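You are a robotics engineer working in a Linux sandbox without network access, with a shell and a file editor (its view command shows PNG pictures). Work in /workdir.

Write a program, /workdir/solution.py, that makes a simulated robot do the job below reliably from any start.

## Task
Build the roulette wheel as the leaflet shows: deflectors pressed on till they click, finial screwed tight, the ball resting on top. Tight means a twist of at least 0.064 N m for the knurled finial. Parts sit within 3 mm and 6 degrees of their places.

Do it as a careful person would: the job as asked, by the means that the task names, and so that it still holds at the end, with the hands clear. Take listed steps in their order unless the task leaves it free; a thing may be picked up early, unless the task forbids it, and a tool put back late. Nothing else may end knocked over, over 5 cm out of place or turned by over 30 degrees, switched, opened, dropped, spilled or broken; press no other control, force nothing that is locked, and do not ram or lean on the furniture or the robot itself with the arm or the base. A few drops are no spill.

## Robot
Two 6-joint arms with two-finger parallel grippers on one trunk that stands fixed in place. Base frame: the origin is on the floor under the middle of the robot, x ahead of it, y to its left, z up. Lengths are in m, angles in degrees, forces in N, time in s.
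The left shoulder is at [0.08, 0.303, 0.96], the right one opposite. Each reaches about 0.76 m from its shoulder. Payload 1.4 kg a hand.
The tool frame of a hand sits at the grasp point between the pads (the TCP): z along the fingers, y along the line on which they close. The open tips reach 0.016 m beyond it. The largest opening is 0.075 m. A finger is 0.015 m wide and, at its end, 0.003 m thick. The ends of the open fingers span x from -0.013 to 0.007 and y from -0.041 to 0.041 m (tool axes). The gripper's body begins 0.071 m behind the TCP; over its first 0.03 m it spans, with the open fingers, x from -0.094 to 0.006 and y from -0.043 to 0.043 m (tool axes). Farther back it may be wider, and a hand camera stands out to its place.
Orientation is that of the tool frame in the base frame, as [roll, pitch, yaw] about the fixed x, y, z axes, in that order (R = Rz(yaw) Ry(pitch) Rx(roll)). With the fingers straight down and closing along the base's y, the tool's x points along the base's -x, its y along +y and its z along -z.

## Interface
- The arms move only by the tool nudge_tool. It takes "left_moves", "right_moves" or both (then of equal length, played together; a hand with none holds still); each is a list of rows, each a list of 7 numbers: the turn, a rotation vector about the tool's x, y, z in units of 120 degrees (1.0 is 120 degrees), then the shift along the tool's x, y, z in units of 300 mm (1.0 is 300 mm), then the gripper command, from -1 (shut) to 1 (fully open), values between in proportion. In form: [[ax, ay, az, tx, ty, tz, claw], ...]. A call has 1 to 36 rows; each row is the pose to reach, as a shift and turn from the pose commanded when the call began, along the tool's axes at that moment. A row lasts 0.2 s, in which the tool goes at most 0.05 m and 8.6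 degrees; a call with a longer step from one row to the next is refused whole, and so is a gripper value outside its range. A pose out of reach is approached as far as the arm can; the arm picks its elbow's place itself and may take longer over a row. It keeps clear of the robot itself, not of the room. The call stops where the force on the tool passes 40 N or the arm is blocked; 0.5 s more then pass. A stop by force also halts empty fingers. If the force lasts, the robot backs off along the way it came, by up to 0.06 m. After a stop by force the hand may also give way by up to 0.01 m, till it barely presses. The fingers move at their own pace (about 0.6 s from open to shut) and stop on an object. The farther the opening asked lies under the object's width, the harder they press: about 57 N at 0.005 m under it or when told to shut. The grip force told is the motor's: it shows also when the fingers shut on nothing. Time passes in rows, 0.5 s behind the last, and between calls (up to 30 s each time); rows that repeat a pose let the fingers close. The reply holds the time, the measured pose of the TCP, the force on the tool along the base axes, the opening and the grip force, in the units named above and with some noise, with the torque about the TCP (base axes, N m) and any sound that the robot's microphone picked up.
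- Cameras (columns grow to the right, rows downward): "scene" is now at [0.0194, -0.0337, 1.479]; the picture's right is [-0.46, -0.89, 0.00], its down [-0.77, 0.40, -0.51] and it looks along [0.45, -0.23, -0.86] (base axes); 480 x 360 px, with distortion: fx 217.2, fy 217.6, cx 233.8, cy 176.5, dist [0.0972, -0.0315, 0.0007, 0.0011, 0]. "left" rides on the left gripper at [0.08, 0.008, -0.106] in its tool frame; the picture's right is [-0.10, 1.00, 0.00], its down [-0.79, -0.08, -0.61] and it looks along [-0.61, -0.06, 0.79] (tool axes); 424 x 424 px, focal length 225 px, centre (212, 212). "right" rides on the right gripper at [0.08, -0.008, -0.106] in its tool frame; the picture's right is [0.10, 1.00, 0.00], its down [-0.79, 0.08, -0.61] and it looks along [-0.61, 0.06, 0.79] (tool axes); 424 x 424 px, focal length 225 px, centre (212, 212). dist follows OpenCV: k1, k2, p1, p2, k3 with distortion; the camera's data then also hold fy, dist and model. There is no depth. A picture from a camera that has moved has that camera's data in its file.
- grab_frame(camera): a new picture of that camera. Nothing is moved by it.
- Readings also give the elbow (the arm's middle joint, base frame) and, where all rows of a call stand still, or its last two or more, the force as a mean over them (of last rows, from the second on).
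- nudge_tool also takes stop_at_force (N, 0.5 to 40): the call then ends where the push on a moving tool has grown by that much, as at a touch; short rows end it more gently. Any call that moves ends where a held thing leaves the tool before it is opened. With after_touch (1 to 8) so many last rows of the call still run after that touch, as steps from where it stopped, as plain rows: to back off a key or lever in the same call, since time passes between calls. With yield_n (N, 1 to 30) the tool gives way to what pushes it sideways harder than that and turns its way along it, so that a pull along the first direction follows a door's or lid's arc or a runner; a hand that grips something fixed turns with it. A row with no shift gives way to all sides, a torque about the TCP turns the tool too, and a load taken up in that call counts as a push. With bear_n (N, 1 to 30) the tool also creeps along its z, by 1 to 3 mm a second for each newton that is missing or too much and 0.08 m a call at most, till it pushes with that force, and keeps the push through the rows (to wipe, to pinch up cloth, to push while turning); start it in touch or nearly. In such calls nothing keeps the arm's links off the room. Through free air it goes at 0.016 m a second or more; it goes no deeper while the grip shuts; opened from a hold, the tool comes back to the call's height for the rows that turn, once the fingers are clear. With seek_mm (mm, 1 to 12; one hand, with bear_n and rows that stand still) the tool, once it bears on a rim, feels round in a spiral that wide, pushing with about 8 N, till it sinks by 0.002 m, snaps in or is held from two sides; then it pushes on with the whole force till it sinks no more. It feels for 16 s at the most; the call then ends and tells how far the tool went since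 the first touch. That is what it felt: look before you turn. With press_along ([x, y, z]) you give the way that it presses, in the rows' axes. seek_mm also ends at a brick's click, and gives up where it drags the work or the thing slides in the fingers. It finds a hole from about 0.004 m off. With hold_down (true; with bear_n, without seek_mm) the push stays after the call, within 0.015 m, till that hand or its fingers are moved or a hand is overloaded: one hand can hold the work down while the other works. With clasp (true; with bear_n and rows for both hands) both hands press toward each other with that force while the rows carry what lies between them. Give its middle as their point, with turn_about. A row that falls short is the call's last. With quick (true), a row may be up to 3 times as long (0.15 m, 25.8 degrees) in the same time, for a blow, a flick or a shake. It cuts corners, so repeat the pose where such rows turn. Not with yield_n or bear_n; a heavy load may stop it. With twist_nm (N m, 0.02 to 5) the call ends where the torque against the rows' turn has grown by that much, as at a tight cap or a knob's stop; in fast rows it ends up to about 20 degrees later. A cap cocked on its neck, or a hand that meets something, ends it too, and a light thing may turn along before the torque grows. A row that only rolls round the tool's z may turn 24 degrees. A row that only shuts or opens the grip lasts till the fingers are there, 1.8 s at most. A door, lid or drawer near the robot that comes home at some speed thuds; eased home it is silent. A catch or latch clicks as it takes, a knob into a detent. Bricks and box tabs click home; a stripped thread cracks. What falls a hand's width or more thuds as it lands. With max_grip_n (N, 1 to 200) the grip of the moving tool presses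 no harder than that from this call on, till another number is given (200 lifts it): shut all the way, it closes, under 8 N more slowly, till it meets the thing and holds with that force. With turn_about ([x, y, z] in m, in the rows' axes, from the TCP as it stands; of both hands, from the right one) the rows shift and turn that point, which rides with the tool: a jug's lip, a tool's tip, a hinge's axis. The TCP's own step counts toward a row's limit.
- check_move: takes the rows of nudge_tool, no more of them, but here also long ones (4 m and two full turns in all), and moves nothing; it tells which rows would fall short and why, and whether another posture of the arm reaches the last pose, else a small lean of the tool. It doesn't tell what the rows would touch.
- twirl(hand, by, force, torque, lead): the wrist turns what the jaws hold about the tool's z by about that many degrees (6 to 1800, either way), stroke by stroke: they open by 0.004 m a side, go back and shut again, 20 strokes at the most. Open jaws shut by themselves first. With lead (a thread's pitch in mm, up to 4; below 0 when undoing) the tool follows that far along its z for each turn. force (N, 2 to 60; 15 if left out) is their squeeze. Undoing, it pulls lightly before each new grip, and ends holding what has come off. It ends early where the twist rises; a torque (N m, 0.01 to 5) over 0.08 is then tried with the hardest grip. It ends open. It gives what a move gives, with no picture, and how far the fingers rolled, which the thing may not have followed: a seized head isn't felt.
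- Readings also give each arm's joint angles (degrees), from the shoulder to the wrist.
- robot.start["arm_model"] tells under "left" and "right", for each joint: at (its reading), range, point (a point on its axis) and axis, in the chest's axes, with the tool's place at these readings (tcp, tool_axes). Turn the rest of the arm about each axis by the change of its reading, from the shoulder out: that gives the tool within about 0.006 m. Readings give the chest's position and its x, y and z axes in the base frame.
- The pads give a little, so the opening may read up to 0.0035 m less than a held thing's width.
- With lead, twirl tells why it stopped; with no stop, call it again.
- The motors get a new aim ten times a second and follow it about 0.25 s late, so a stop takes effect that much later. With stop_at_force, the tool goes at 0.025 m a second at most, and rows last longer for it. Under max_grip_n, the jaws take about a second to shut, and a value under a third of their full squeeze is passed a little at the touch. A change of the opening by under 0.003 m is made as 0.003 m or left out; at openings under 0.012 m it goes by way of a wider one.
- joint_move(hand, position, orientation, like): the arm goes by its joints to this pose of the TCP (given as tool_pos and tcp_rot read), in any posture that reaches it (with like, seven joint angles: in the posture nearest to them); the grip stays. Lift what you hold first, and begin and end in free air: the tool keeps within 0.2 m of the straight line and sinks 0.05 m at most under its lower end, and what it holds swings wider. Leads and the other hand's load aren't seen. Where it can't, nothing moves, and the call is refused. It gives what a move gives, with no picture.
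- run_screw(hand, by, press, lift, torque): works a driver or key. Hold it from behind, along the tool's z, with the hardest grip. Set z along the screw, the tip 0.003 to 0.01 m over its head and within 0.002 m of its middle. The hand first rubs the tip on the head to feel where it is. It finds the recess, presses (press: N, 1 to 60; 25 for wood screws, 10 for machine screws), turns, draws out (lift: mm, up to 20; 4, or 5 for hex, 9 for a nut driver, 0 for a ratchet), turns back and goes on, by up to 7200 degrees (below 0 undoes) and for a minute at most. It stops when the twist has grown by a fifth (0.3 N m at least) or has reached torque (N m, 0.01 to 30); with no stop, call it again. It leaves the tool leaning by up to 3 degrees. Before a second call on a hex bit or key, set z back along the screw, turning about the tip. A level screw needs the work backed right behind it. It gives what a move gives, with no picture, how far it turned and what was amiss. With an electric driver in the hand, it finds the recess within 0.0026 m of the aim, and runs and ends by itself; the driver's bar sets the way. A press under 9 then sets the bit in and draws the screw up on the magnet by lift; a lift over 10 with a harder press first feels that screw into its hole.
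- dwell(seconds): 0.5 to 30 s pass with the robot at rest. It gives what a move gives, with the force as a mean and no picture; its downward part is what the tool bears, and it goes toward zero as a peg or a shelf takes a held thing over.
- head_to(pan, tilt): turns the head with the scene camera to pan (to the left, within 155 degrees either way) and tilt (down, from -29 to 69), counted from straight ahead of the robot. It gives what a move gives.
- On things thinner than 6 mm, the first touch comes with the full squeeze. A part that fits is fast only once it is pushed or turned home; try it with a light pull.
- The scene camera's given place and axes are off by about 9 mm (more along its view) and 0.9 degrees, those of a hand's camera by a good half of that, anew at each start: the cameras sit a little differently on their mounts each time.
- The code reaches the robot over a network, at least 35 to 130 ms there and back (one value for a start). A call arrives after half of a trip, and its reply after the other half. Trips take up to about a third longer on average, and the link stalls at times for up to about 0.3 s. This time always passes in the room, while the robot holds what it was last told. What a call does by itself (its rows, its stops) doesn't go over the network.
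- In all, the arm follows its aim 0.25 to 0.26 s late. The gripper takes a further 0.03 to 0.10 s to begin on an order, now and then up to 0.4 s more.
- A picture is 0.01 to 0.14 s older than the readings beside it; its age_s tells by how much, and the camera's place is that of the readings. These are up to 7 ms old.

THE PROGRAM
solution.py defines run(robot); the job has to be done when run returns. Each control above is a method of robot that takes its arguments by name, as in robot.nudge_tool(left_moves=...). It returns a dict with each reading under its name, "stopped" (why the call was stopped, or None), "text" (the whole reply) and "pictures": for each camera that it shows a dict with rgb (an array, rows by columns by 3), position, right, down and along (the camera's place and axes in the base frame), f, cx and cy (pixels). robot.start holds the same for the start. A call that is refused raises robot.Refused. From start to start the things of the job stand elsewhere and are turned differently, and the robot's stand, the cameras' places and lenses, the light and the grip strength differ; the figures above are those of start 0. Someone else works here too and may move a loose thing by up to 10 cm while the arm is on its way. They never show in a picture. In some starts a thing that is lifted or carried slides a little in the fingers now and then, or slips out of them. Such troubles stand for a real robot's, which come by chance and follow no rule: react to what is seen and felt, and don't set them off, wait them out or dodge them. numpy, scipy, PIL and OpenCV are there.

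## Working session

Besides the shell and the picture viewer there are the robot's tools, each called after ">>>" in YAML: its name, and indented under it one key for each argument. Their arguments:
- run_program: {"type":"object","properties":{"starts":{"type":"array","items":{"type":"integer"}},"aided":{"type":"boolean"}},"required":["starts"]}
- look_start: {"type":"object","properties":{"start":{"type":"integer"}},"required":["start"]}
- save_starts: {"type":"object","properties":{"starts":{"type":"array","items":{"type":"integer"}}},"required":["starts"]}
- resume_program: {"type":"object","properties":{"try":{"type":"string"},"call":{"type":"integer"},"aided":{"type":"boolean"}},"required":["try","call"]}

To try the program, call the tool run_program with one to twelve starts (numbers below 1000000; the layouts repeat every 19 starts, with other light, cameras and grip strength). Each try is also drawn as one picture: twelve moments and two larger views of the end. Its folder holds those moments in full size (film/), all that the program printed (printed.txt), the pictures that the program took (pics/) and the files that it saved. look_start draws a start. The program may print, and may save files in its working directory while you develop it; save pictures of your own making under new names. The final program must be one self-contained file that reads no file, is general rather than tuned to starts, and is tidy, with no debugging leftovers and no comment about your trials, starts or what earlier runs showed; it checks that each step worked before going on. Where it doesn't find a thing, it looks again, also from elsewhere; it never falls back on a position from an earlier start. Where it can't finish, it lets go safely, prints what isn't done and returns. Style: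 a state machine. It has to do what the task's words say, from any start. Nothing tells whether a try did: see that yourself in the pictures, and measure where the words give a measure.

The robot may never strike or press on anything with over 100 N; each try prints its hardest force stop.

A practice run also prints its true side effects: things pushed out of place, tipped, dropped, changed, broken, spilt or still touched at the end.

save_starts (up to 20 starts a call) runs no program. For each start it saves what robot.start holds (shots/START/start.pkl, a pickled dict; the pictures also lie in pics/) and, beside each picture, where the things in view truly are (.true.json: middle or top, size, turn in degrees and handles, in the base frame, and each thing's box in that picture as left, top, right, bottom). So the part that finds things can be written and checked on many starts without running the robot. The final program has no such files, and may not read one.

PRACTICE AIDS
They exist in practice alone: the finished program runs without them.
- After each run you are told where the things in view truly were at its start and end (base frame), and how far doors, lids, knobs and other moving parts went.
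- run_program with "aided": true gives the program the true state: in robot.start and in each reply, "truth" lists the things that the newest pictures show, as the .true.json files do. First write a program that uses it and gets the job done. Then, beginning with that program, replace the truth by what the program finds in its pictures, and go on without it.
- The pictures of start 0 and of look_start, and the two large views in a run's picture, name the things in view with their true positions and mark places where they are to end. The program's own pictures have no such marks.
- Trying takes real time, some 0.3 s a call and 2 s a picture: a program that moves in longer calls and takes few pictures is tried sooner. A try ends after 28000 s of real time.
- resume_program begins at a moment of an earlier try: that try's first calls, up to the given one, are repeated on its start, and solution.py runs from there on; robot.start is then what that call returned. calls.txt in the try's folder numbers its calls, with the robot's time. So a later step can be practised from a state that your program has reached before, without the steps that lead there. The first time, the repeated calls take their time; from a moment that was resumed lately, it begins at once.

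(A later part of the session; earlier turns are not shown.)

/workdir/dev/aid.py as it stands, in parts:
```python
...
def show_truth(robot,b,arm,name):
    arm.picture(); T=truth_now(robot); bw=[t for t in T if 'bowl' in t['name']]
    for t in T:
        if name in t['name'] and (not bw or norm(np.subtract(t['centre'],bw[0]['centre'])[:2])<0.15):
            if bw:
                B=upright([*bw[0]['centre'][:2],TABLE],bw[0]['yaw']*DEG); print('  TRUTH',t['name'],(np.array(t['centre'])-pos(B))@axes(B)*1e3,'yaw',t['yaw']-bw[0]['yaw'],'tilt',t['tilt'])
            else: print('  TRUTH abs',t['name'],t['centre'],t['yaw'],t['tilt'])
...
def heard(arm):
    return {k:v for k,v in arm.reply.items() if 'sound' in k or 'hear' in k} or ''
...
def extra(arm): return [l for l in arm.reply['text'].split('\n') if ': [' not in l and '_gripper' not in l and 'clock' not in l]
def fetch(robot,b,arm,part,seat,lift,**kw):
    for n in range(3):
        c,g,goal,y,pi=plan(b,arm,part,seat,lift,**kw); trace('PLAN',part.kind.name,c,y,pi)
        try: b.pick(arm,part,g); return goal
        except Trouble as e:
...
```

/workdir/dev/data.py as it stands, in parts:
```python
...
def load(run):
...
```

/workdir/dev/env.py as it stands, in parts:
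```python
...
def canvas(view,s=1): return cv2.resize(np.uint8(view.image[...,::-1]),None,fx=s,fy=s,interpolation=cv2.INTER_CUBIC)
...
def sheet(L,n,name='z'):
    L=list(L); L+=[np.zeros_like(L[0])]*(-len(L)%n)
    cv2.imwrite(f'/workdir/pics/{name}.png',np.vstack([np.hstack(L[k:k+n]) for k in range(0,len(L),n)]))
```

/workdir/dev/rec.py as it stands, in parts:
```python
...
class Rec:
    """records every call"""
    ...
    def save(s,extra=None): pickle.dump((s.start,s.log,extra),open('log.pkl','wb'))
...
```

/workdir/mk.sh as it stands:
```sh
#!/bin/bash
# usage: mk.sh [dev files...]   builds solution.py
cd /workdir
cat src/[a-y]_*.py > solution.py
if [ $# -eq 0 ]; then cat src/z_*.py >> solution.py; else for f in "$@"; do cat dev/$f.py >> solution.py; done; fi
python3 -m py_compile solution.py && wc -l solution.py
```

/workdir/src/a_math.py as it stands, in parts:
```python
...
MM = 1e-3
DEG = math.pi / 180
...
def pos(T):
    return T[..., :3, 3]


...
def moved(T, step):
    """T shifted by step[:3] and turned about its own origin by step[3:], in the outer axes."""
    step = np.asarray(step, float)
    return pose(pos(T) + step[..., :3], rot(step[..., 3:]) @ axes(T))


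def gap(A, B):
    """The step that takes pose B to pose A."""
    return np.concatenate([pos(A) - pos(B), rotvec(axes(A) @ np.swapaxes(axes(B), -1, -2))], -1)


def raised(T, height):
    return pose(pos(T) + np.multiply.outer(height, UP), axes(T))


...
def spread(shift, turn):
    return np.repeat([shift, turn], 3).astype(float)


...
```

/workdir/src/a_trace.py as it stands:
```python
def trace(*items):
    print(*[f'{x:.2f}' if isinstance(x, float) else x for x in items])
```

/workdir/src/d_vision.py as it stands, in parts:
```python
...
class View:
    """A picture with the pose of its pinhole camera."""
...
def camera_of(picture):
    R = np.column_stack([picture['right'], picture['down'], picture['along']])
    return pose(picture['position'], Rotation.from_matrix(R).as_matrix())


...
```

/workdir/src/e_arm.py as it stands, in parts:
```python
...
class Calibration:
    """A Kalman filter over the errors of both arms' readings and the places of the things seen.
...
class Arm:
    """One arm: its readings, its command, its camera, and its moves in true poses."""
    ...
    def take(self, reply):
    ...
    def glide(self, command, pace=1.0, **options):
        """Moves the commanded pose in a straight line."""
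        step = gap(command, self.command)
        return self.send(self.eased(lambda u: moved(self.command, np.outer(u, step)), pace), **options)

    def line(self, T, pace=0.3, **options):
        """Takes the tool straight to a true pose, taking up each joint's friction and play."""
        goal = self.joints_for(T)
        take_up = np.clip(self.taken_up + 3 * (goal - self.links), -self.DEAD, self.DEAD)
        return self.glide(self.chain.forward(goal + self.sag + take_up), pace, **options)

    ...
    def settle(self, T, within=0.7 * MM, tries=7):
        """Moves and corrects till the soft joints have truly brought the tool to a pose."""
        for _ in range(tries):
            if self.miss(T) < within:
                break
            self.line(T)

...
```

```bash
cd /workdir; for f in env rec aid x4 x6 zoom t13; do echo "### $f"; cat dev/$f.py; done; cat dev/g.sh; cat layouts.txt | head -30
```

```text
### env
import glob,pickle,json,sys,time
for _f in sorted(glob.glob('/workdir/src/[a-y]_*.py')): exec(compile(open(_f).read(),_f,'exec'))
np.set_printoptions(linewidth=200,suppress=True,precision=2)
def canvas(view,s=1): return cv2.resize(np.uint8(view.image[...,::-1]),None,fx=s,fy=s,interpolation=cv2.INTER_CUBIC)
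def draw(im,view,shape,T,s=1,col=(0,255,0),others=(),r=0,every=2.5):
    e=view.outline(shape,T,others,every)
    for u in view.trace(e,T)[0]: cv2.circle(im,tuple(np.int32(np.round((u+0.5)*s-0.5))),r,col,-1)
def sheet(L,n,name='z'):
    L=list(L); L+=[np.zeros_like(L[0])]*(-len(L)%n)
    cv2.imwrite(f'/workdir/pics/{name}.png',np.vstack([np.hstack(L[k:k+n]) for k in range(0,len(L),n)]))
### rec

import pickle, time, traceback
np.set_printoptions(linewidth=200,suppress=True,precision=2)
class Rec:
    """records every call"""
    def __init__(s,robot): s.r=robot; s.start=robot.start; s.Refused=robot.Refused; s.log=[]; s.tag=None
    def __getattr__(s,name):
        def call(**kw):
            rep=getattr(s.r,name)(**kw); s.log.append((name,kw,rep,s.tag)); return rep
        return call
    def save(s,extra=None): pickle.dump((s.start,s.log,extra),open('log.pkl','wb'))
import atexit
### aid

NAMES={'white spacer':'spacer','ball bearing':'bearing','numbered wheel':'wheel','wooden cone':'cone','brass turret':'turret','cross handle':'cross','red collar':'collar','roulette ball':'ball','knurled finial':'finial','diamond deflector':'deflector'}
def truth_now(robot):
    return robot.log[-1][2].get('truth') or []
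def show_truth(robot,b,arm,name):
    arm.picture(); T=truth_now(robot); bw=[t for t in T if 'bowl' in t['name']]
    for t in T:
        if name in t['name'] and (not bw or norm(np.subtract(t['centre'],bw[0]['centre'])[:2])<0.15):
            if bw:
                B=upright([*bw[0]['centre'][:2],TABLE],bw[0]['yaw']*DEG); print('  TRUTH',t['name'],(np.array(t['centre'])-pos(B))@axes(B)*1e3,'yaw',t['yaw']-bw[0]['yaw'],'tilt',t['tilt'])
            else: print('  TRUTH abs',t['name'],t['centre'],t['yaw'],t['tilt'])
def setup(robot):
    b=Handler(robot); b.park(); b.find_bowl(); T=truth_now(robot); R,L=b.arms
    for arm in ([R] if pos(b.bowl.pose)[1]<-0.15 else [R,L]):
        try: b.calibrate(arm)
        except Trouble as e: print(e); b.find_bowl(); T=truth_now(robot); b.calibrate(arm)
    tb=[t for t in T if 'bowl' in t['name']][0]; b.W=W=b.bowl.pose@inv(upright([*tb['centre'][:2],TABLE],tb['yaw']*DEG))
    for t in T:
        if t['name'] in NAMES:
            p=Part(KINDS[NAMES[t['name']]]); b.parts.append(p)
            b.calibration.put(p,W@upright([*t['centre'][:2],TABLE+(0.010 if p.kind.name=='ball' else 0)],t['yaw']*DEG),standing(3*MM,2*DEG if p.kind.period>0.2 else 0.1*DEG))
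    return b
def plan(b,arm,part,seat,lift,gap=4*MM,without=(),only=None):
    k=part.kind; c1=b.grasp_costs(arm,part,part.pose,0.05); c2=b.grasp_costs(arm,part,b.bowl.pose@seat,lift,gap,without)
    C=np.where(k.family[:,None]==k.family,c1[:,None]+2*c2,np.inf)
    if only is not None: C[~only]=np.inf
    i,j=np.unravel_index(C.argmin(),C.shape)
    if not np.isfinite(C[i,j]): return None
    return C[i,j],k.grasps[i],seat@k.grasps[j]@inv(k.grasps[i]),k.yaw[i]/DEG,k.pitch[i]/DEG
def down(b,arm,goal,heights,**kw):
    for h in heights:
        T=raised(b.bowl.pose@goal@inv(arm.held.place),h*MM); arm.line(T,pace=0.25,touching=True,**kw)
        trace('down',h,gap(arm.pose,T)/spread(MM,DEG),arm.force,arm.reply['stopped'],heard(arm))
def heard(arm):
    return {k:v for k,v in arm.reply.items() if 'sound' in k or 'hear' in k} or ''
def off(b,arm,goal): return gap(arm.held.pose,b.bowl.pose@goal)/spread(MM,DEG)
def hand(b,arm,goal,h): return raised(b.bowl.pose@goal@inv(arm.held.place),h)
def extra(arm): return [l for l in arm.reply['text'].split('\n') if ': [' not in l and '_gripper' not in l and 'clock' not in l]
def fetch(robot,b,arm,part,seat,lift,**kw):
    for n in range(3):
        c,g,goal,y,pi=plan(b,arm,part,seat,lift,**kw); trace('PLAN',part.kind.name,c,y,pi)
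        try: b.pick(arm,part,g); return goal
        except Trouble as e:
            print('MOVED',e); b.look_at(arm,pos(part.pose),0.3)
            t=min([t for t in truth_now(robot) if NAMES.get(t['name'])==part.kind.name],key=lambda t:norm(t['centre']-pos(part.pose)))
            b.calibration.put(part,b.W@upright([*t['centre'][:2],TABLE+(0.010 if part.kind.name=='ball' else 0)],t['yaw']*DEG),standing(3*MM,2*DEG if part.kind.period>0.2 else 0.1*DEG))
### x4

def off(b,arm,goal): return gap(arm.held.pose,b.bowl.pose@goal)/spread(MM,DEG)
def hand(b,arm,goal,h): return raised(b.bowl.pose@goal@inv(arm.held.place),h)
def run(robot):
    robot=Rec(robot)
    try:
        b=setup(robot); arm=b.arms[0]
        done=[]
        for peg in QUARTERS:
            seat=pose(PEG_RADIUS*level(peg)+KINDS['deflector'].seat*UP)
            P=[(plan(b,arm,p,seat,0.05,3*MM),p) for p in b.parts if p.kind.name=='deflector' and p not in done]
            if not P: break
            (c,g,goal,y,pi),part=min([p for p in P if p[0]],key=lambda p:p[0][0]); done.append(part); trace('PLAN',c,y,pi)
            b.pick(arm,part,g)
            b.travel(arm,hand(b,arm,goal,0.04))
            for h in (20,12): b.align(arm,goal,h*MM)
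            for attempt in range(8):
                b.align(arm,goal,7.5*MM)
                arm.line(hand(b,arm,goal,1*MM),touching=True); o=off(b,arm,goal); trace('TOUCH',o,arm.force)
                snap=False
                if norm(o[:2])<1.8:
                    for d in range(10,90,10):
                        arm.line(hand(b,arm,goal,-d*MM),touching=True); snap=bool(heard(arm)); trace('PRESS',d,off(b,arm,goal),arm.force,heard(arm))
                        if snap or arm.force[2]>22: break
                if snap: break
                arm.line(hand(b,arm,goal,9*MM))
            arm.line(hand(b,arm,goal,0),touching=True); T=hand(b,arm,goal,0.04)
            b.release(arm,3*MM); arm.line(T)
        show_truth(robot,b,arm,'defl')
        for name in ('spacer','bearing','wheel','cone','turret','cross','collar'):
            part=[p for p in b.parts if p.kind.name==name][0]; k=part.kind; seat=pose(k.seat*UP); top=SPINDLE_TOP-k.seat
            free=max(0,0.058-TIP-k.low-k.seat)
            c,g,goal,y,pi=plan(b,arm,part,raised(seat,free),top-free+0.02); goal=raised(goal,-free); trace('PLAN',name,c,y,pi)
            b.pick(arm,part,g)
            b.travel(arm,hand(b,arm,goal,top+0.03))
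            for h in (12,3): b.align(arm,goal,top+h*MM)
            for h in [top-6*MM,top-16*MM]+list(np.linspace(top-26*MM,free,4) if top>0.03 else [0]):
                arm.line(hand(b,arm,goal,h),touching=True); trace('DOWN',h/MM,off(b,arm,goal),arm.force,heard(arm))
            T=hand(b,arm,goal,top+0.02); b.release(arm); trace('OPEN',heard(arm)); part.place=goal; arm.line(T); show_truth(robot,b,arm,name)
    except Exception: traceback.print_exc()
    print('cpu',time.process_time())
    robot.save(); print(' '*1600)
### x6

def run(robot):
    robot=Rec(robot)
    try:
        b=setup(robot); arm=b.arms[0]
        for name in ('spacer','bearing','wheel','cone','turret','cross','collar'):
            part=[p for p in b.parts if p.kind.name==name][0]; k=part.kind; seat=pose(k.seat*UP); top=SPINDLE_TOP-k.seat
            free=max(0,0.056-TIP-k.low-k.seat)
            goal=raised(fetch(robot,b,arm,part,raised(seat,free),top-free+0.02),-free)
            b.travel(arm,hand(b,arm,goal,top+0.03))
            for h in (12,3): b.align(arm,goal,top+h*MM)
            for h in [top-6*MM,top-10*MM,top-13*MM,top-16*MM]+list(np.linspace(top-26*MM,free,3) if top>0.03 else [0])+([-0.004] if not free else []):
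                arm.line(hand(b,arm,goal,h),touching=True); trace('DOWN',h/MM,off(b,arm,goal),arm.force,heard(arm))
            T=hand(b,arm,goal,top+0.02); b.release(arm); trace('OPEN',heard(arm)); part.place=goal; arm.line(T); show_truth(robot,b,arm,name)
        part=[p for p in b.parts if p.kind.name=='finial'][0]; k=part.kind; seat=pose(k.seat*UP); top=SPINDLE_TOP-k.seat
        goal=fetch(robot,b,arm,part,seat,0.04); b.travel(arm,hand(b,arm,goal,top+0.03))
        for h in (12,3): b.align(arm,goal,top+h*MM)
        for h in (10,6,3,0):
            arm.line(hand(b,arm,goal,h*MM),touching=True); trace('DOWN',h,off(b,arm,goal),arm.force,heard(arm))
        show_truth(robot,b,arm,'finial'); arm.line(hand(b,arm,goal,5*MM),touching=True)
        print('CALLS',len(robot.log))
        for n in range(8):
            arm.take(robot.twirl(hand='right',by=360,force=20,torque=0.1,lead=1.0)); trace('TWIRL',off(b,arm,goal),arm.force,arm.opening,arm.reply['clock'],extra(arm)); show_truth(robot,b,arm,'finial')
    except Exception: traceback.print_exc()
    print('cpu',time.process_time())
    robot.save(); print(' '*1600)
### zoom
import sys,cv2,numpy as np
run=sys.argv[1]; half=int(sys.argv[2]); L=[]
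for n in sys.argv[3:]:
    import glob
    im=cv2.imread(glob.glob(f'/workdir/runs/{run}/pics/{int(n):03d}_*.png')[0])
    if half: im=im[180-half:180+half,218-half:218+half]
    im=cv2.resize(im[::-1,::-1],(400,400),interpolation=cv2.INTER_CUBIC); cv2.putText(im,n,(3,15),0,0.5,(0,255,0)); L.append(im)
L+=[L[0]*0]*(-len(L)%4 if len(L)>4 else 0)
cv2.imwrite('/workdir/pics/z.png',np.vstack([np.hstack(L[k:k+4]) for k in range(0,len(L),4)]))
### t13
exec(open('/workdir/dev/env.py').read())
st,log,_=pickle.load(open(f'/workdir/runs/{sys.argv[1]}/log.pkl','rb')); side=sys.argv[4] if len(sys.argv)>4 else 'right'
for k,(n,kw,r,tag) in enumerate(log):
    if int(sys.argv[2])<=k<=int(sys.argv[3]):
        if n=='nudge_tool' and side+'_moves' in kw:
            row=np.array(kw[side+'_moves'][-1]); print(k,len(kw[side+'_moves']),row[3:6]*300,row[:3]*120,np.array(r[side+'_tool_pos'])*1e3,np.delete(r[side+'_joint angles'],2),r[side+'_force'],r[side+'_gripper_width'],r['stopped'] or '',r.get('heard',''),[l for l in r['text'].split('\n') if ': ' not in l])
        else: print(k,n)
#!/bin/bash
d=$(ls -d /workdir/runs/* | tail -1); [ -n "$2" ] && d=$(ls -d /workdir/runs/*$2 | tail -1)
grep -E "$1" $d/printed.txt | cut -c1-${W:-170}
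--- 0 [-27.3, 59.6] [0.3164, 0.3472, 0.9707] [0.1586, -0.5402, 1.0134] [0.0, -0.0, 0.9599]
  roulette bowl        [0.434, -0.383, 0.797] [0.278, 0.278, 0.124] yaw -90.0 tilt 0 
  white spacer         [0.35, -0.636, 0.741] [0.022, 0.022, 0.012] yaw 166.0 tilt 0 
  ball bearing         [0.315, -0.682, 0.74] [0.03, 0.03, 0.01] yaw -172.0 tilt 0 
  numbered wheel       [0.505, -0.65, 0.752] [0.17, 0.17, 0.034] yaw -94.0 tilt 0 
  wooden cone          [0.319, -0.162, 0.749] [0.098, 0.098, 0.028] yaw -94.0 tilt 0 
  brass turret         [0.41, -0.05, 0.747] [0.036, 0.036, 0.025] yaw 104.0 tilt 0 
  cross handle         [0.44, -0.15, 0.74] [0.071, 0.071, 0.011] yaw 177.0 tilt 0 
  red collar           [0.562, -0.026, 0.738] [0.02, 0.02, 0.007] yaw -53.0 tilt 0 
  roulette ball        [0.35, -0.57, 0.753] [0.016, 0.016, 0.016] yaw -119.0 tilt 0 
  knurled finial       [0.581, -0.119, 0.747] [0.026, 0.026, 0.024] yaw -111.0 tilt 0 
  diamond deflector    [0.468, -0.038, 0.74] [0.025, 0.012, 0.01] yaw 63.0 tilt 0 
  diamond deflector    [0.504, 0.044, 0.74] [0.025, 0.012, 0.01] yaw 151.0 tilt 0 
  ball stand           [0.35, -0.57, 0.741] [0.032, 0.032, 0.012] yaw -119.0 tilt 0 
  brown chip carrier   [0.556, 0.67, 0.87] [0.166, 0.11, 0.271] yaw -60.0 tilt 0 {'handles': [[0.556, 0.67, 1.0]]}
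--- 1 [-33.4, 50.5] [0.3171, 0.3484, 0.9717] [0.2485, -0.3834, 0.9726] [-0.0001, 0.0, 0.96]
  roulette bowl        [0.393, -0.383, 0.797] [0.278, 0.278, 0.124] yaw -93.0 tilt 0 
  white spacer         [0.325, -0.644, 0.741] [0.022, 0.022, 0.012] yaw -124.0 tilt 0 
  numbered wheel       [0.45, -0.681, 0.752] [0.17, 0.17, 0.034] yaw -89.0 tilt 0 
  wooden cone          [0.556, -0.096, 0.755] [0.098, 0.098, 0.028] yaw 133.0 tilt 7 
  brass turret         [0.492, 0.017, 0.747] [0.036, 0.036, 0.025] yaw -102.0 tilt 0 
  cross handle         [0.532, -0.16, 0.741] [0.071, 0.071, 0.011] yaw -102.0 tilt 0 
  red collar           [0.507, 0.053, 0.738] [0.02, 0.02, 0.007] yaw 150.0 tilt 0 
  roulette ball        [0.262, -0.577, 0.753] [0.016, 0.016, 0.016] yaw -104.0 tilt 0 
  knurled finial       [0.385, -0.049, 0.747] [0.026, 0.026, 0.024] yaw -178.0 tilt 0 
  diamond deflector    [0.459, -0.181, 0.74] [0.025, 0.012, 0.01] yaw -84.0 tilt 0 
  diamond deflector    [0.411, -0.189, 0.74] [0.025, 0.012, 0.01] yaw -124.0 tilt 0 
  diamond deflector    [0.393, 0.051, 0.74] [0.025, 0.012, 0.01] yaw 53.0 tilt 0 
  diamond deflector    [0.374, -0.143, 0.74] [0.025, 0.012, 0.01] yaw 102.0 tilt 0 
  ball stand           [0.262, -0.577, 0.741] [0.032, 0.032, 0.012] yaw -104.0 tilt 0 
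```

```bash
cd /workdir; W=260 dev/g.sh "." 019_start4 | tail -45; ls runs/019_start4 runs/019_start4/pics | tail -30
```

```text
DOWN 5.00 [ 0.98  0.08  6.02 -0.03  0.03  0.56] [0.7 0.2 1.6] 
DOWN 0.00 [ 1.3  -0.52 -0.08 -0.    0.13  0.24] [2.9 1.6 1.2] 
DOWN -4.00 [ 1.3  -0.47 -0.47 -0.01  0.03  0.19] [ 0.5 -0.5  4.9] 
OPEN 
  TRUTH red collar [  0.   0. 108.] yaw 200.0 tilt 0
PLAN finial 0.15 330.00 0.00
see finial 0.89 122 2.62 [ 0.74 -2.25 -1.96 -0.7  -0.8  -0.02]
settled [-0.28  1.55  1.35 -0.02  0.03  0.15]
see finial 0.90 139 4.28 [ 0.98 -1.72 -2.91 -0.61 -0.51 -0.02]
settled [-0.11  0.83 -0.74 -0.    0.2   0.08]
see finial 0.86 159 7.57 [ 0.81  0.13 -0.89 -1.15 -0.87  0.02]
settled [-0.46 -0.46 -0.54  0.2   0.03  0.18]
see finial 0.86 160 3.37 [ 0.88 -1.08 -1.45 -0.67 -0.3  -0.03]
gripped 25.10 53.60 [-0.66  1.08 -1.23  0.03 -0.28  0.16]
held 1.13 93 [-0.55  0.13  0.32  0.07 -1.71  0.03]
held 0.91 93 [-0.17  0.04  0.47  0.15 -0.76  0.04]
see bowl 1.29 179 2.62 [-1.1   0.71  0.88  0.08  0.1   0.02]
aligned 26.00 [ 1.61  0.58  1.16  0.17 -0.07 -0.  ]
held 0.87 93 [-0.28  0.23  0.44  0.01 -1.01  0.  ]
see bowl 1.31 186 1.24 [ 0.78 -0.13 -0.1  -0.05 -0.05  0.06]
aligned 17.00 [-1.15  0.15 -1.25 -0.01 -0.12  0.06]
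DOWN 10 [-0.02 -0.16 11.35  0.   -0.02  0.02] [-1.  -0.3  1.4] 
DOWN 6 [ 0.15 -0.66 11.15  0.01 -0.13 -0.08] [-0.9 -0.5  3.3] 
DOWN 3 [ 0.14 -0.62 11.06 -0.01 -0.12 -0.06] [-2.   0.8  6.8] 
DOWN 0 [ 0.11 -0.59 11.06 -0.01 -0.13 -0.1 ] [-0.1 -0.2  6.9] 
  TRUTH knurled finial [  0.16  -3.   136.  ] yaw 110.0 tilt 1
CALLS 260
TWIRL [ 1.63  0.91 10.36  2.12 -0.03 80.54] [-0.3 -0.7 -0.3] 0.00 340.20 ['fingers rolled: 100.0', 'strokes: 2', 'stopped: the grip shut on nothing']
  TRUTH knurled finial [-75.53   8.06  51.  ] yaw -6.0 tilt 90
TWIRL [ 1.63  0.91 10.36  2.12 -0.03 80.54] [-1.2  0.2 -1.1] 0.00 342.40 ['fingers rolled: 0.0', 'strokes: 0', 'stopped: the jaws are shut, and hold nothing']
  TRUTH knurled finial [-75.53   8.06  51.  ] yaw -6.0 tilt 90
TWIRL [ 1.73  0.92 10.36  2.12 -0.03 80.54] [-0.5 -0.1 -0.1] 0.00 344.60 ['fingers rolled: 0.0', 'strokes: 0', 'stopped: the jaws are shut, and hold nothing']
  TRUTH knurled finial [-75.53   8.06  51.  ] yaw -6.0 tilt 90
TWIRL [ 1.73  0.92 10.36  2.12 -0.03 80.54] [-0.2  0.2 -0.5] 0.00 346.80 ['fingers rolled: 0.0', 'strokes: 0', 'stopped: the jaws are shut, and hold nothing']
  TRUTH knurled finial [-75.53   8.06  51.  ] yaw -6.0 tilt 90
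TWIRL [ 1.73  0.92 10.36  2.12 -0.03 80.54] [-1.  -0.4  0. ] 0.00 348.90 ['fingers rolled: 0.0', 'strokes: 0', 'stopped: the jaws are shut, and hold nothing']
  TRUTH knurled finial [-75.53   8.06  51.  ] yaw -6.0 tilt 90
TWIRL [ 1.73  0.92 10.36  2.12 -0.03 80.54] [-0.2  0.5  0.6] 0.00 351.10 ['fingers rolled: 0.0', 'strokes: 0', 'stopped: the jaws are shut, and hold nothing']
  TRUTH knurled finial [-75.53   8.06  51.  ] yaw -6.0 tilt 90
TWIRL [ 1.73  0.92 10.36  2.12 -0.03 80.54] [-1.6  0.3  0.7] 0.00 353.30 ['fingers rolled: 0.0', 'strokes: 0', 'stopped: the jaws are shut, and hold nothing']
  TRUTH knurled finial [-75.53   8.06  51.  ] yaw -6.0 tilt 90
TWIRL [ 1.83  0.92 10.36  2.12 -0.03 80.54] [-0.2  0.7  0.4] 0.00 355.40 ['fingers rolled: 0.0', 'strokes: 0', 'stopped: the jaws are shut, and hold nothing']
  TRUTH knurled finial [-75.53   8.06  51.  ] yaw -6.0 tilt 90
cpu 26.702327206
                                                                                                                                                                                                                                                                    
274_right.json
274_right.png
277_right.json
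277_right.png
280_right.json
280_right.png
283_right.json
283_right.png
286_right.json
286_right.png
288_right.json
288_right.png
295_right.json
295_right.png
299_right.json
299_right.png
301_right.json
301_right.png
303_right.json
303_right.png
305_right.json
305_right.png
307_right.json
307_right.png
309_right.json
309_right.png
311_right.json
311_right.png
313_right.json
313_right.png
```

View /workdir/start0/pics/000_scene.png

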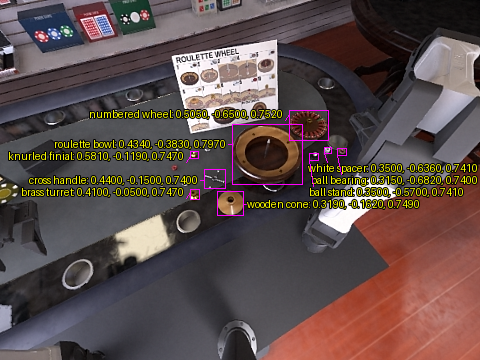

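```bash
cd /workdir; python3 dev/zoom.py 019_start4 90 274 277 280 283 286 288 295 299; python3 dev/t13.py 019_start4 236 262 | cut -c1-200
```

```text
236 2 [0. 0. 0.] [0. 0. 0.] [ 496.2 -157.7  807.4] [12.6 55.5 62.8 63.4 88.7 65.9] [-0.7, 0.2, 0.7] 0.044   []
237 grab_frame
238 6 [ 0.85 -0.34 27.85] [0.3  0.26 0.04] [ 495.7 -155.4  782.2] [12.8 57.7 64.8 59.3 88.5 66.2] [0.2, 0.5, -0.1] 0.044   []
239 grab_frame
240 6 [-7.22 -1.86 23.54] [ 0.07 -0.17  0.47] [ 496.6 -159.1  757.5] [12.4 60.1 65.9 55.9 88.5 66. ] [1.5, 0.6, -0.5] 0.044   []
241 grab_frame
242 1 [-1.27  0.18  2.85] [ 0.   -0.5   0.21] [ 498.5 -160.9  755.4] [12.2 60.3 66.  55.3 89.1 66.3] [0.3, 0.7, 0.9] 0.044   []
243 1 [ 4.77  1.29 -1.15] [-0.34  0.56 -0.9 ] [ 496.4 -159.1  754.6] [12.3 60.2 66.5 55.  88.4 65.8] [2.5, 0.7, -0.4] 0.044   []
244 grab_frame
245 2 [0. 0. 0.] [0. 0. 0.] [ 495.7 -158.3  753.6] [12.4 60.2 66.6 54.9 88.5 65.9] [0.4, 0.0, 0.5] 0.0251   []
246 7 [  1.29   0.19 -43.97] [-0.44 -0.13 -0.04] [ 493.4 -158.3  790.1] [12.5 57.1 64.  61.5 88.5 65.9] [-0.6, -0.3, -1.3] 0.0251   []
247 grab_frame
248 1 [  0.39  -3.05 -25.59] [0.64 0.02 0.37] [ 493.3 -161.   817.2] [12.2 54.7 62.1 65.6 88.5 65.8] [2.1, 0.1, -0.9] 0.0251   []
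249 10 [ -61.6  -214.83  -84.94] [  0.27   1.25 -43.42] [ 362.7 -338.3  907.8] [-7.9 22.3 95.2 66.3 89.3  2.1] [0.2, -0.2, -1.7] 0.0251   []
250 grab_frame
251 5 [-0.89  0.58 16.47] [-0.74 -1.12  0.09] [ 362.7 -337.2  892.8] [-8.  22.1 98.7 62.  88.7  2.1] [0.5, 0.0, -0.1] 0.0251   []
252 grab_frame
253 5 [ 0.55 -2.54 12.98] [0.8  0.83 0.03] [ 360.2 -338.3  881.4] [ -8.   22.6 100.8  59.6  89.2   2.1] [-0.3, -0.2, -0.1] 0.0251   []
254 1 [-1.28 -0.02  6.09] [0.   0.08 0.18] [ 361.3 -338.7  877. ] [ -8.1  23.2 101.   58.9  89.1   2.1] [-1.0, -0.3, 1.4] 0.0251   []
255 1 [-0.3   0.34  4.03] [ 0.   -0.    0.09] [ 361.5 -338.7  876.8] [ -8.2  23.2 101.   58.8  89.    2.1] [-0.9, -0.5, 3.3] 0.0251   []
256 1 [-0.13  1.87  3.04] [ 0.02  0.   -0.21] [ 361.6 -337.7  876.7] [ -7.9  23.3 101.   58.8  89.2   2.2] [-2.0, 0.8, 6.8] 0.0251   []
257 1 [-0.19  0.79  3.03] [ 0.01  0.   -0.14] [ 361.6 -337.5  876.7] [ -7.9  23.2 101.   58.8  89.1   2.2] [-0.1, -0.2, 6.9] 0.0251   []
258 grab_frame
259 1 [ 0.39  0.09 -5.02] [0. 0. 0.] [ 361.5 -337.4  876.9] [ -7.9  23.2 101.   58.8  89.1   2.3] [-0.7, -0.9, 4.4] 0.0251   []
260 twirl
261 grab_frame
262 twirl
```

View /workdir/pics/z.png

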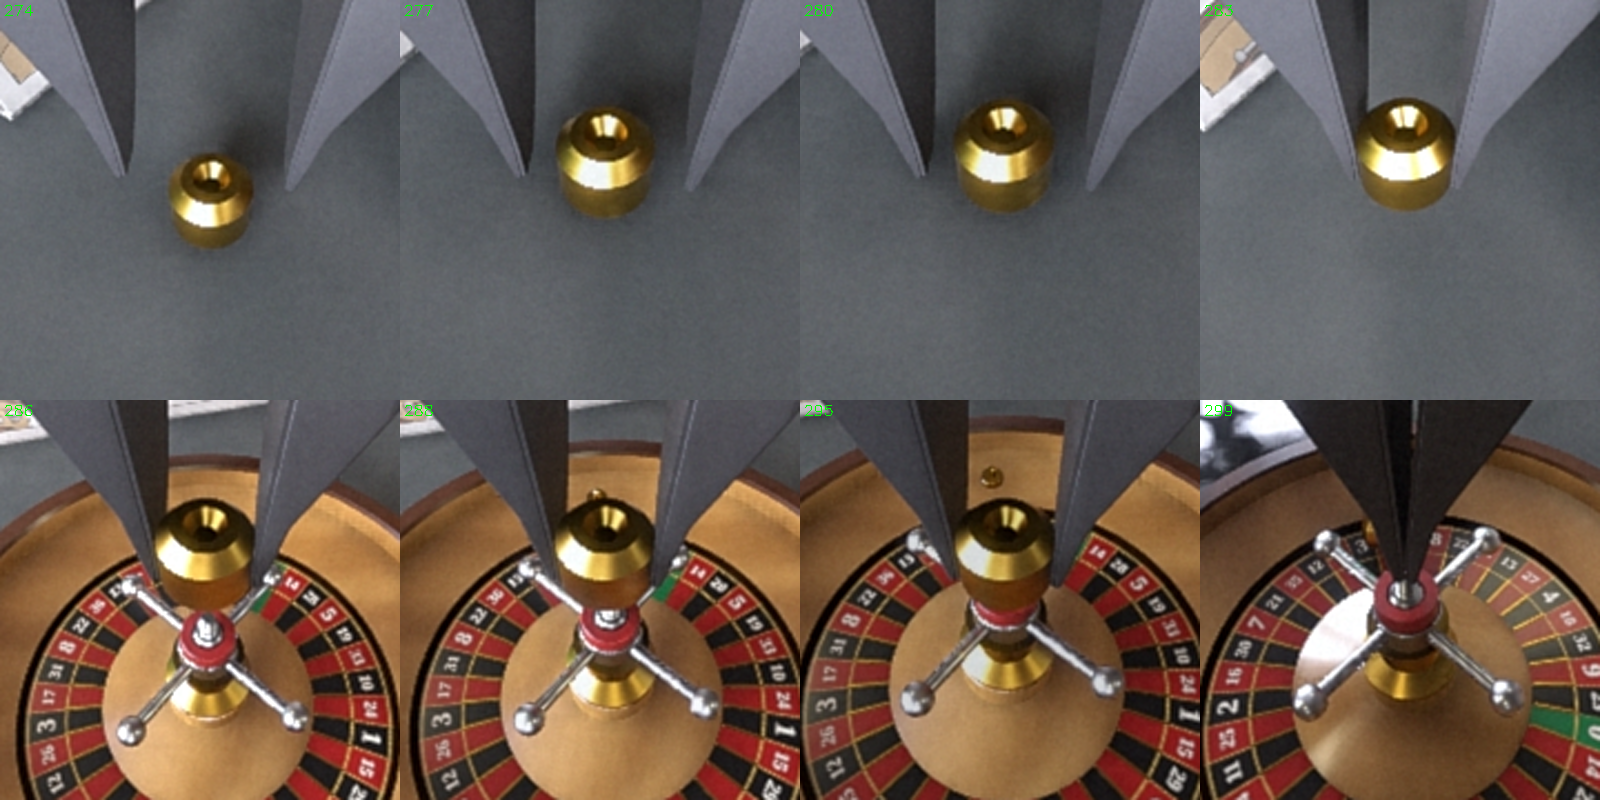

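```bash
cd /workdir; cat > dev/t20.py <<'E'
exec(open('/workdir/dev/env.py').read())
st,log,_=pickle.load(open('/workdir/runs/019_start4/log.pkl','rb'))
L=[]
for k in (239,244,247,252):
    p=log[k][2]['pictures']['right']
    v=View(p['rgb'],camera_of(p),p['f'],(p['cx']-.5,p['cy']-.5))
    im=canvas(v,10)
    c=(2180,1880)
    L.append(im[c[1]-370:c[1]+370,c[0]-370:c[0]+370][::-1,::-1])
sheet(L,2)
E
python3 dev/t20.py
```

```text
(no output)
```

View /workdir/pics/z.png

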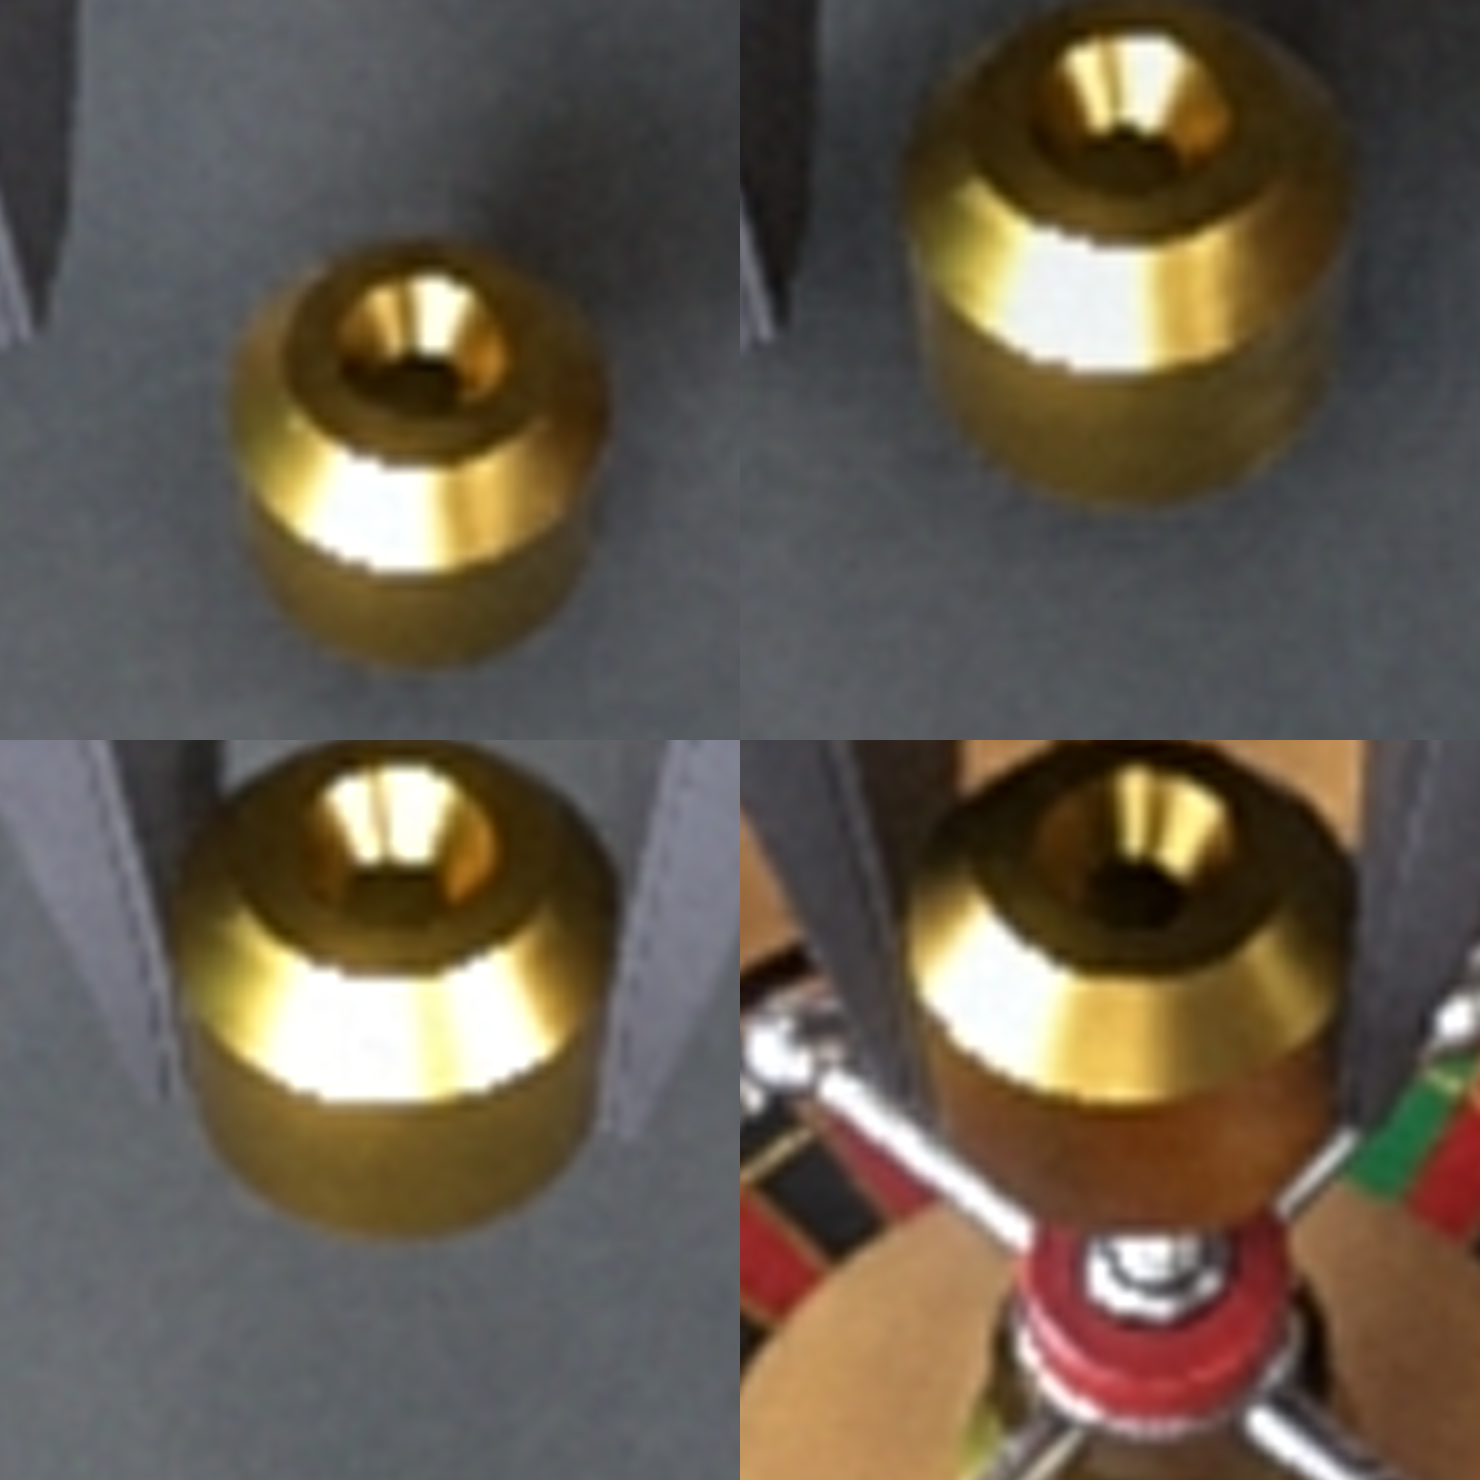

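```bash
cd /workdir; sed -n 250,264p runs/019_start4/calls.txt | cut -c1-150; cat > dev/x7.py <<'E'

def run(robot):
    robot=Rec(robot)
    try:
        st=dict(robot.start); p0=robot.grab_frame(camera='right'); st['pictures']=p0['pictures']; robot.start=st
        cal=Calibration(); cal.errors[:]=0
        arm=Arm(robot,'right',cal); arm.claw=-1.0
        R0=arm.read.copy()
        print('start',pos(R0)*1e3,arm.force)
        arm.glide(raised(arm.command,0.008),0.3); arm.glide(raised(arm.command,0.003),0.3); arm.glide(raised(arm.command,0.001),0.3)
        for dx in (1,2,3,4):
            T=moved(R0,[dx*MM,0,0,0,0,0])
            arm.settle(raised(T,3*MM),0.35*MM,10)
            for h in (-1,-4,-7):
                arm.line(raised(T,h*MM),touching=True); trace('DOWN',dx,h,gap(arm.pose,R0)/spread(MM,DEG),arm.force,heard(arm))
            show_truth(robot,None,arm,'finial')
            print('CALLS',len(robot.log))
            if gap(arm.pose,R0)[2]<-1.5*MM: break
            arm.line(raised(T,4*MM))
        for h in (-10,-14,-18):
            arm.line(raised(T,h*MM),touching=True); trace('DOWN',dx,h,gap(arm.pose,R0)/spread(MM,DEG),arm.force,heard(arm))
        show_truth(robot,None,arm,'finial')
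    except Exception: traceback.print_exc()
    robot.save()
E
./mk.sh rec aid x7
```

```text
250 300.7 s nudge_tool
251 300.8 s grab_frame
252 302.7 s nudge_tool
253 302.8 s grab_frame
254 304.6 s nudge_tool
255 305.5 s nudge_tool
256 306.3 s nudge_tool
257 307.1 s nudge_tool
258 307.9 s nudge_tool
259 308.0 s grab_frame
260 308.8 s nudge_tool
261 340.2 s twirl
262 340.3 s grab_frame
263 342.4 s twirl
264 342.5 s grab_frame
1261 solution.py
```

>>> resume_program:
  try: "019_start4"
  call: 260
  aided: true

```text
start 4: the program ran to its end; ended at 324 s after 22 calls; force stops 0; side effects: rw finial is still touched; picture: runs/020_start4/film.png
truly, at the start (base frame, m): roulette bowl middle [0.363, -0.339, 0.797], turned -93.0 degrees; white spacer middle [0.286, -0.638, 0.741], turned -160.0 degrees; ball bearing middle [0.267, -0.579, 0.74], turned -45.0 degrees; numbered wheel middle [0.463, -0.694, 0.752], turned -60.0 degrees; wooden cone middle [0.464, -0.06, 0.749], turned -73.0 degrees; brass turret middle [0.315, -0.086, 0.747], turned -178.0 degrees; cross handle middle [0.594, -0.045, 0.74], turned 119.0 degrees; red collar middle [0.44, 0.036, 0.738], turned -97.0 degrees; roulette ball middle [0.295, -0.522, 0.753], turned -90.0 degrees; knurled finial middle [0.497, -0.157, 0.747], turned -26.0 degrees; diamond deflector middle [0.39, 0.034, 0.74], turned -121.0 degrees; diamond deflector middle [0.365, -0.117, 0.74], turned -111.0 degrees; diamond deflector middle [0.353, 0.169, 0.74], turned 51.0 degrees; diamond deflector middle [0.406, 0.092, 0.74], turned 135.0 degrees; ball stand middle [0.295, -0.522, 0.741], turned -90.0 degrees; brown chip carrier middle [0.506, 0.72, 0.87], turned -60.0 degrees
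truly, at the end (base frame, m): roulette bowl middle [0.363, -0.339, 0.797], turned -93.0 degrees; numbered wheel middle [0.363, -0.339, 0.782], turned -33.0 degrees; wooden cone middle [0.363, -0.338, 0.789], turned -23.0 degrees; brass turret middle [0.363, -0.339, 0.816], turned 145.0 degrees; cross handle middle [0.363, -0.339, 0.834], turned 88.0 degrees; red collar middle [0.363, -0.339, 0.843], turned 107.0 degrees; roulette ball middle [0.295, -0.522, 0.753], turned -90.0 degrees; knurled finial middle [0.363, -0.339, 0.866], turned 17.0 degrees; diamond deflector middle [0.39, 0.034, 0.74], turned -121.0 degrees; diamond deflector middle [0.365, -0.117, 0.74], turned -111.0 degrees; diamond deflector middle [0.353, 0.169, 0.74], turned 51.0 degrees; diamond deflector middle [0.406, 0.092, 0.74], turned 135.0 degrees; ball stand middle [0.295, -0.522, 0.741], turned -90.0 degrees; roulette leaflet middle [0.698, -0.339, 0.868], turned -84.0 degrees
start [ 361.4 -337.4  876.8] [-0.6 -0.2  4.4]
DOWN 1 -1 [ 2.14 -0.31 -0.89 -0.14 -0.17  0.01] [ 0.9 -0.7 -0.6] 
DOWN 1 -4 [ 2.77 -0.47 -4.39 -0.16 -0.27  0.06] [ 1.3 -0.8  0.5] 
DOWN 1 -7 [ 3.05 -0.51 -4.59 -0.16 -0.27  0.06] [ 0.9 -1.2  2.9] 
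  TRUTH knurled finial [  0.   0. 131.] yaw 110.0 tilt 0
CALLS 18
DOWN 1 -10 [ 3.18 -0.54 -4.69 -0.19 -0.47  0.06] [ 0.8 -0.6  5.6] 
DOWN 1 -14 [ 3.28 -0.56 -5.   -0.22 -0.67  0.06] [-0.1 -1.   7.5] 
DOWN 1 -18 [ 3.32 -0.56 -5.2  -0.22 -0.67  0.06] [ 1.  -1.2 11.5] 
  TRUTH knurled finial [  0.   0. 131.] yaw 110.0 tilt 0
```

```bash
cd /workdir; tail -5 runs/020_start4/calls.txt; cat > dev/x7.py <<'E'

def run(robot):
    robot=Rec(robot)
    try:
        st=dict(robot.start); p0=robot.grab_frame(camera='right'); st['pictures']=p0['pictures']; robot.start=st
        cal=Calibration(); cal.errors[:]=0
        arm=Arm(robot,'right',cal); arm.claw=-1.0
        R0=arm.read.copy()
        print('start',pos(R0)*1e3,arm.force)
        for n in range(10):
            arm.take(robot.twirl(hand='right',by=360,force=20,torque=0.1,lead=1.0)); trace('TWIRL',gap(arm.read,R0)/spread(MM,DEG),arm.force,arm.opening,arm.reply['clock'],extra(arm)); show_truth(robot,None,arm,'finial'); show_truth(robot,None,arm,'cross')
            if arm.reply['stopped']: break
    except Exception: traceback.print_exc()
    robot.save()
E
./mk.sh rec aid x7
```

```text
278 321.8 s grab_frame
279 322.6 s nudge_tool
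280 323.5 s nudge_tool
281 324.3 s nudge_tool
282 324.4 s grab_frame
1251 solution.py
```

>>> resume_program:
  try: "020_start4"
  call: 278
  aided: true

```text
start 4: the program ran to its end; ended at 683 s after 22 calls; force stops 0; side effects: none; picture: runs/021_start4/film.png
truly, at the start (base frame, m): roulette bowl middle [0.363, -0.339, 0.797], turned -93.0 degrees; white spacer middle [0.286, -0.638, 0.741], turned -160.0 degrees; ball bearing middle [0.267, -0.579, 0.74], turned -45.0 degrees; numbered wheel middle [0.463, -0.694, 0.752], turned -60.0 degrees; wooden cone middle [0.464, -0.06, 0.749], turned -73.0 degrees; brass turret middle [0.315, -0.086, 0.747], turned -178.0 degrees; cross handle middle [0.594, -0.045, 0.74], turned 119.0 degrees; red collar middle [0.44, 0.036, 0.738], turned -97.0 degrees; roulette ball middle [0.295, -0.522, 0.753], turned -90.0 degrees; knurled finial middle [0.497, -0.157, 0.747], turned -26.0 degrees; diamond deflector middle [0.39, 0.034, 0.74], turned -121.0 degrees; diamond deflector middle [0.365, -0.117, 0.74], turned -111.0 degrees; diamond deflector middle [0.353, 0.169, 0.74], turned 51.0 degrees; diamond deflector middle [0.406, 0.092, 0.74], turned 135.0 degrees; ball stand middle [0.295, -0.522, 0.741], turned -90.0 degrees; brown chip carrier middle [0.506, 0.72, 0.87], turned -60.0 degrees
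truly, at the end (base frame, m): roulette bowl middle [0.363, -0.339, 0.797], turned -93.0 degrees; numbered wheel middle [0.363, -0.339, 0.782], turned -33.0 degrees; wooden cone middle [0.363, -0.338, 0.789], turned -23.0 degrees; brass turret middle [0.363, -0.339, 0.816], turned 145.0 degrees; cross handle middle [0.364, -0.339, 0.834], turned 88.0 degrees; red collar middle [0.363, -0.339, 0.843], turned 107.0 degrees; roulette ball middle [0.295, -0.522, 0.753], turned -90.0 degrees; knurled finial middle [0.363, -0.339, 0.86], turned 18.0 degrees; diamond deflector middle [0.39, 0.034, 0.74], turned -121.0 degrees; diamond deflector middle [0.365, -0.117, 0.74], turned -111.0 degrees; diamond deflector middle [0.353, 0.169, 0.74], turned 51.0 degrees; diamond deflector middle [0.406, 0.092, 0.74], turned 135.0 degrees; ball stand middle [0.295, -0.522, 0.741], turned -90.0 degrees; roulette leaflet middle [0.698, -0.339, 0.868], turned -84.0 degrees; price card middle [0.528, 0.675, 0.96], turned -62.0 degrees
start [ 364.6 -337.3  872.4] [ 0.5 -0.6  2.5]
TWIRL [-0.8  -0.1  -1.   -0.25  0.34  1.92] [-0.4  0.   0.4] 0.04 352.90 ['fingers rolled: 360.0', 'strokes: 4']
  TRUTH knurled finial [  0.   0. 130.] yaw 112.0 tilt 0
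  TRUTH cross handle [ 0.  0. 99.] yaw 181.0 tilt 0
TWIRL [ 0.6   0.3  -3.1  -0.27  0.24  4.12] [0.2 0.7 0.8] 0.07 414.60 ['fingers rolled: 360.0', 'strokes: 4']
  TRUTH knurled finial [  0.   0. 129.] yaw 114.0 tilt 0
  TRUTH cross handle [ 0.  0. 99.] yaw 181.0 tilt 0
TWIRL [ -2.    -0.2   -5.3   -4.82   2.13 -95.14] [0.6 0.3 0.4] 0.07 485.10 ['fingers rolled: 281.0', 'strokes: 4']
  TRUTH knurled finial [  0.   0. 128.] yaw 192.0 tilt 0
  TRUTH cross handle [ 0.  0. 99.] yaw 181.0 tilt 0
TWIRL [ -0.5    1.    -6.5   -5.08   2.03 -93.54] [-0.2  0.  -0.1] 0.07 534.80 ['fingers rolled: 360.0', 'strokes: 3']
  TRUTH knurled finial [  0.   0. 127.] yaw 193.0 tilt 0
  TRUTH cross handle [ 0.  0. 99.] yaw 181.0 tilt 0
TWIRL [ -2.3    0.7   -6.4   -5.02   2.29 -92.63] [-0.3  0.1  0.5] 0.07 597.50 ['fingers rolled: 360.0', 'strokes: 3']
  TRUTH knurled finial [  0.   0. 126.] yaw 193.0 tilt 0
  TRUTH cross handle [-0.05  1.   99.  ] yaw 181.0 tilt 0
TWIRL [ -1.3    1.4   -8.2   -5.06   2.5  -91.72] [ 1.1 -0.7 -0.2] 0.07 654.80 ['fingers rolled: 360.0', 'strokes: 3']
  TRUTH knurled finial [  0.   0. 125.] yaw 191.0 tilt 0
  TRUTH cross handle [-0.05  1.   99.  ] yaw 181.0 tilt 0
TWIRL [ -3.    -0.2   -7.    -0.68   0.72 -24.85] [0.  0.8 0. ] 0.04 682.90 ['fingers rolled: 83.0', 'strokes: 3', 'stopped: the twist at the wrist rose to the torque asked for']
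  TRUTH knurled finial [  0.   0. 125.] yaw 111.0 tilt 0
  TRUTH cross handle [-0.05  1.   99.  ] yaw 181.0 tilt 0
```

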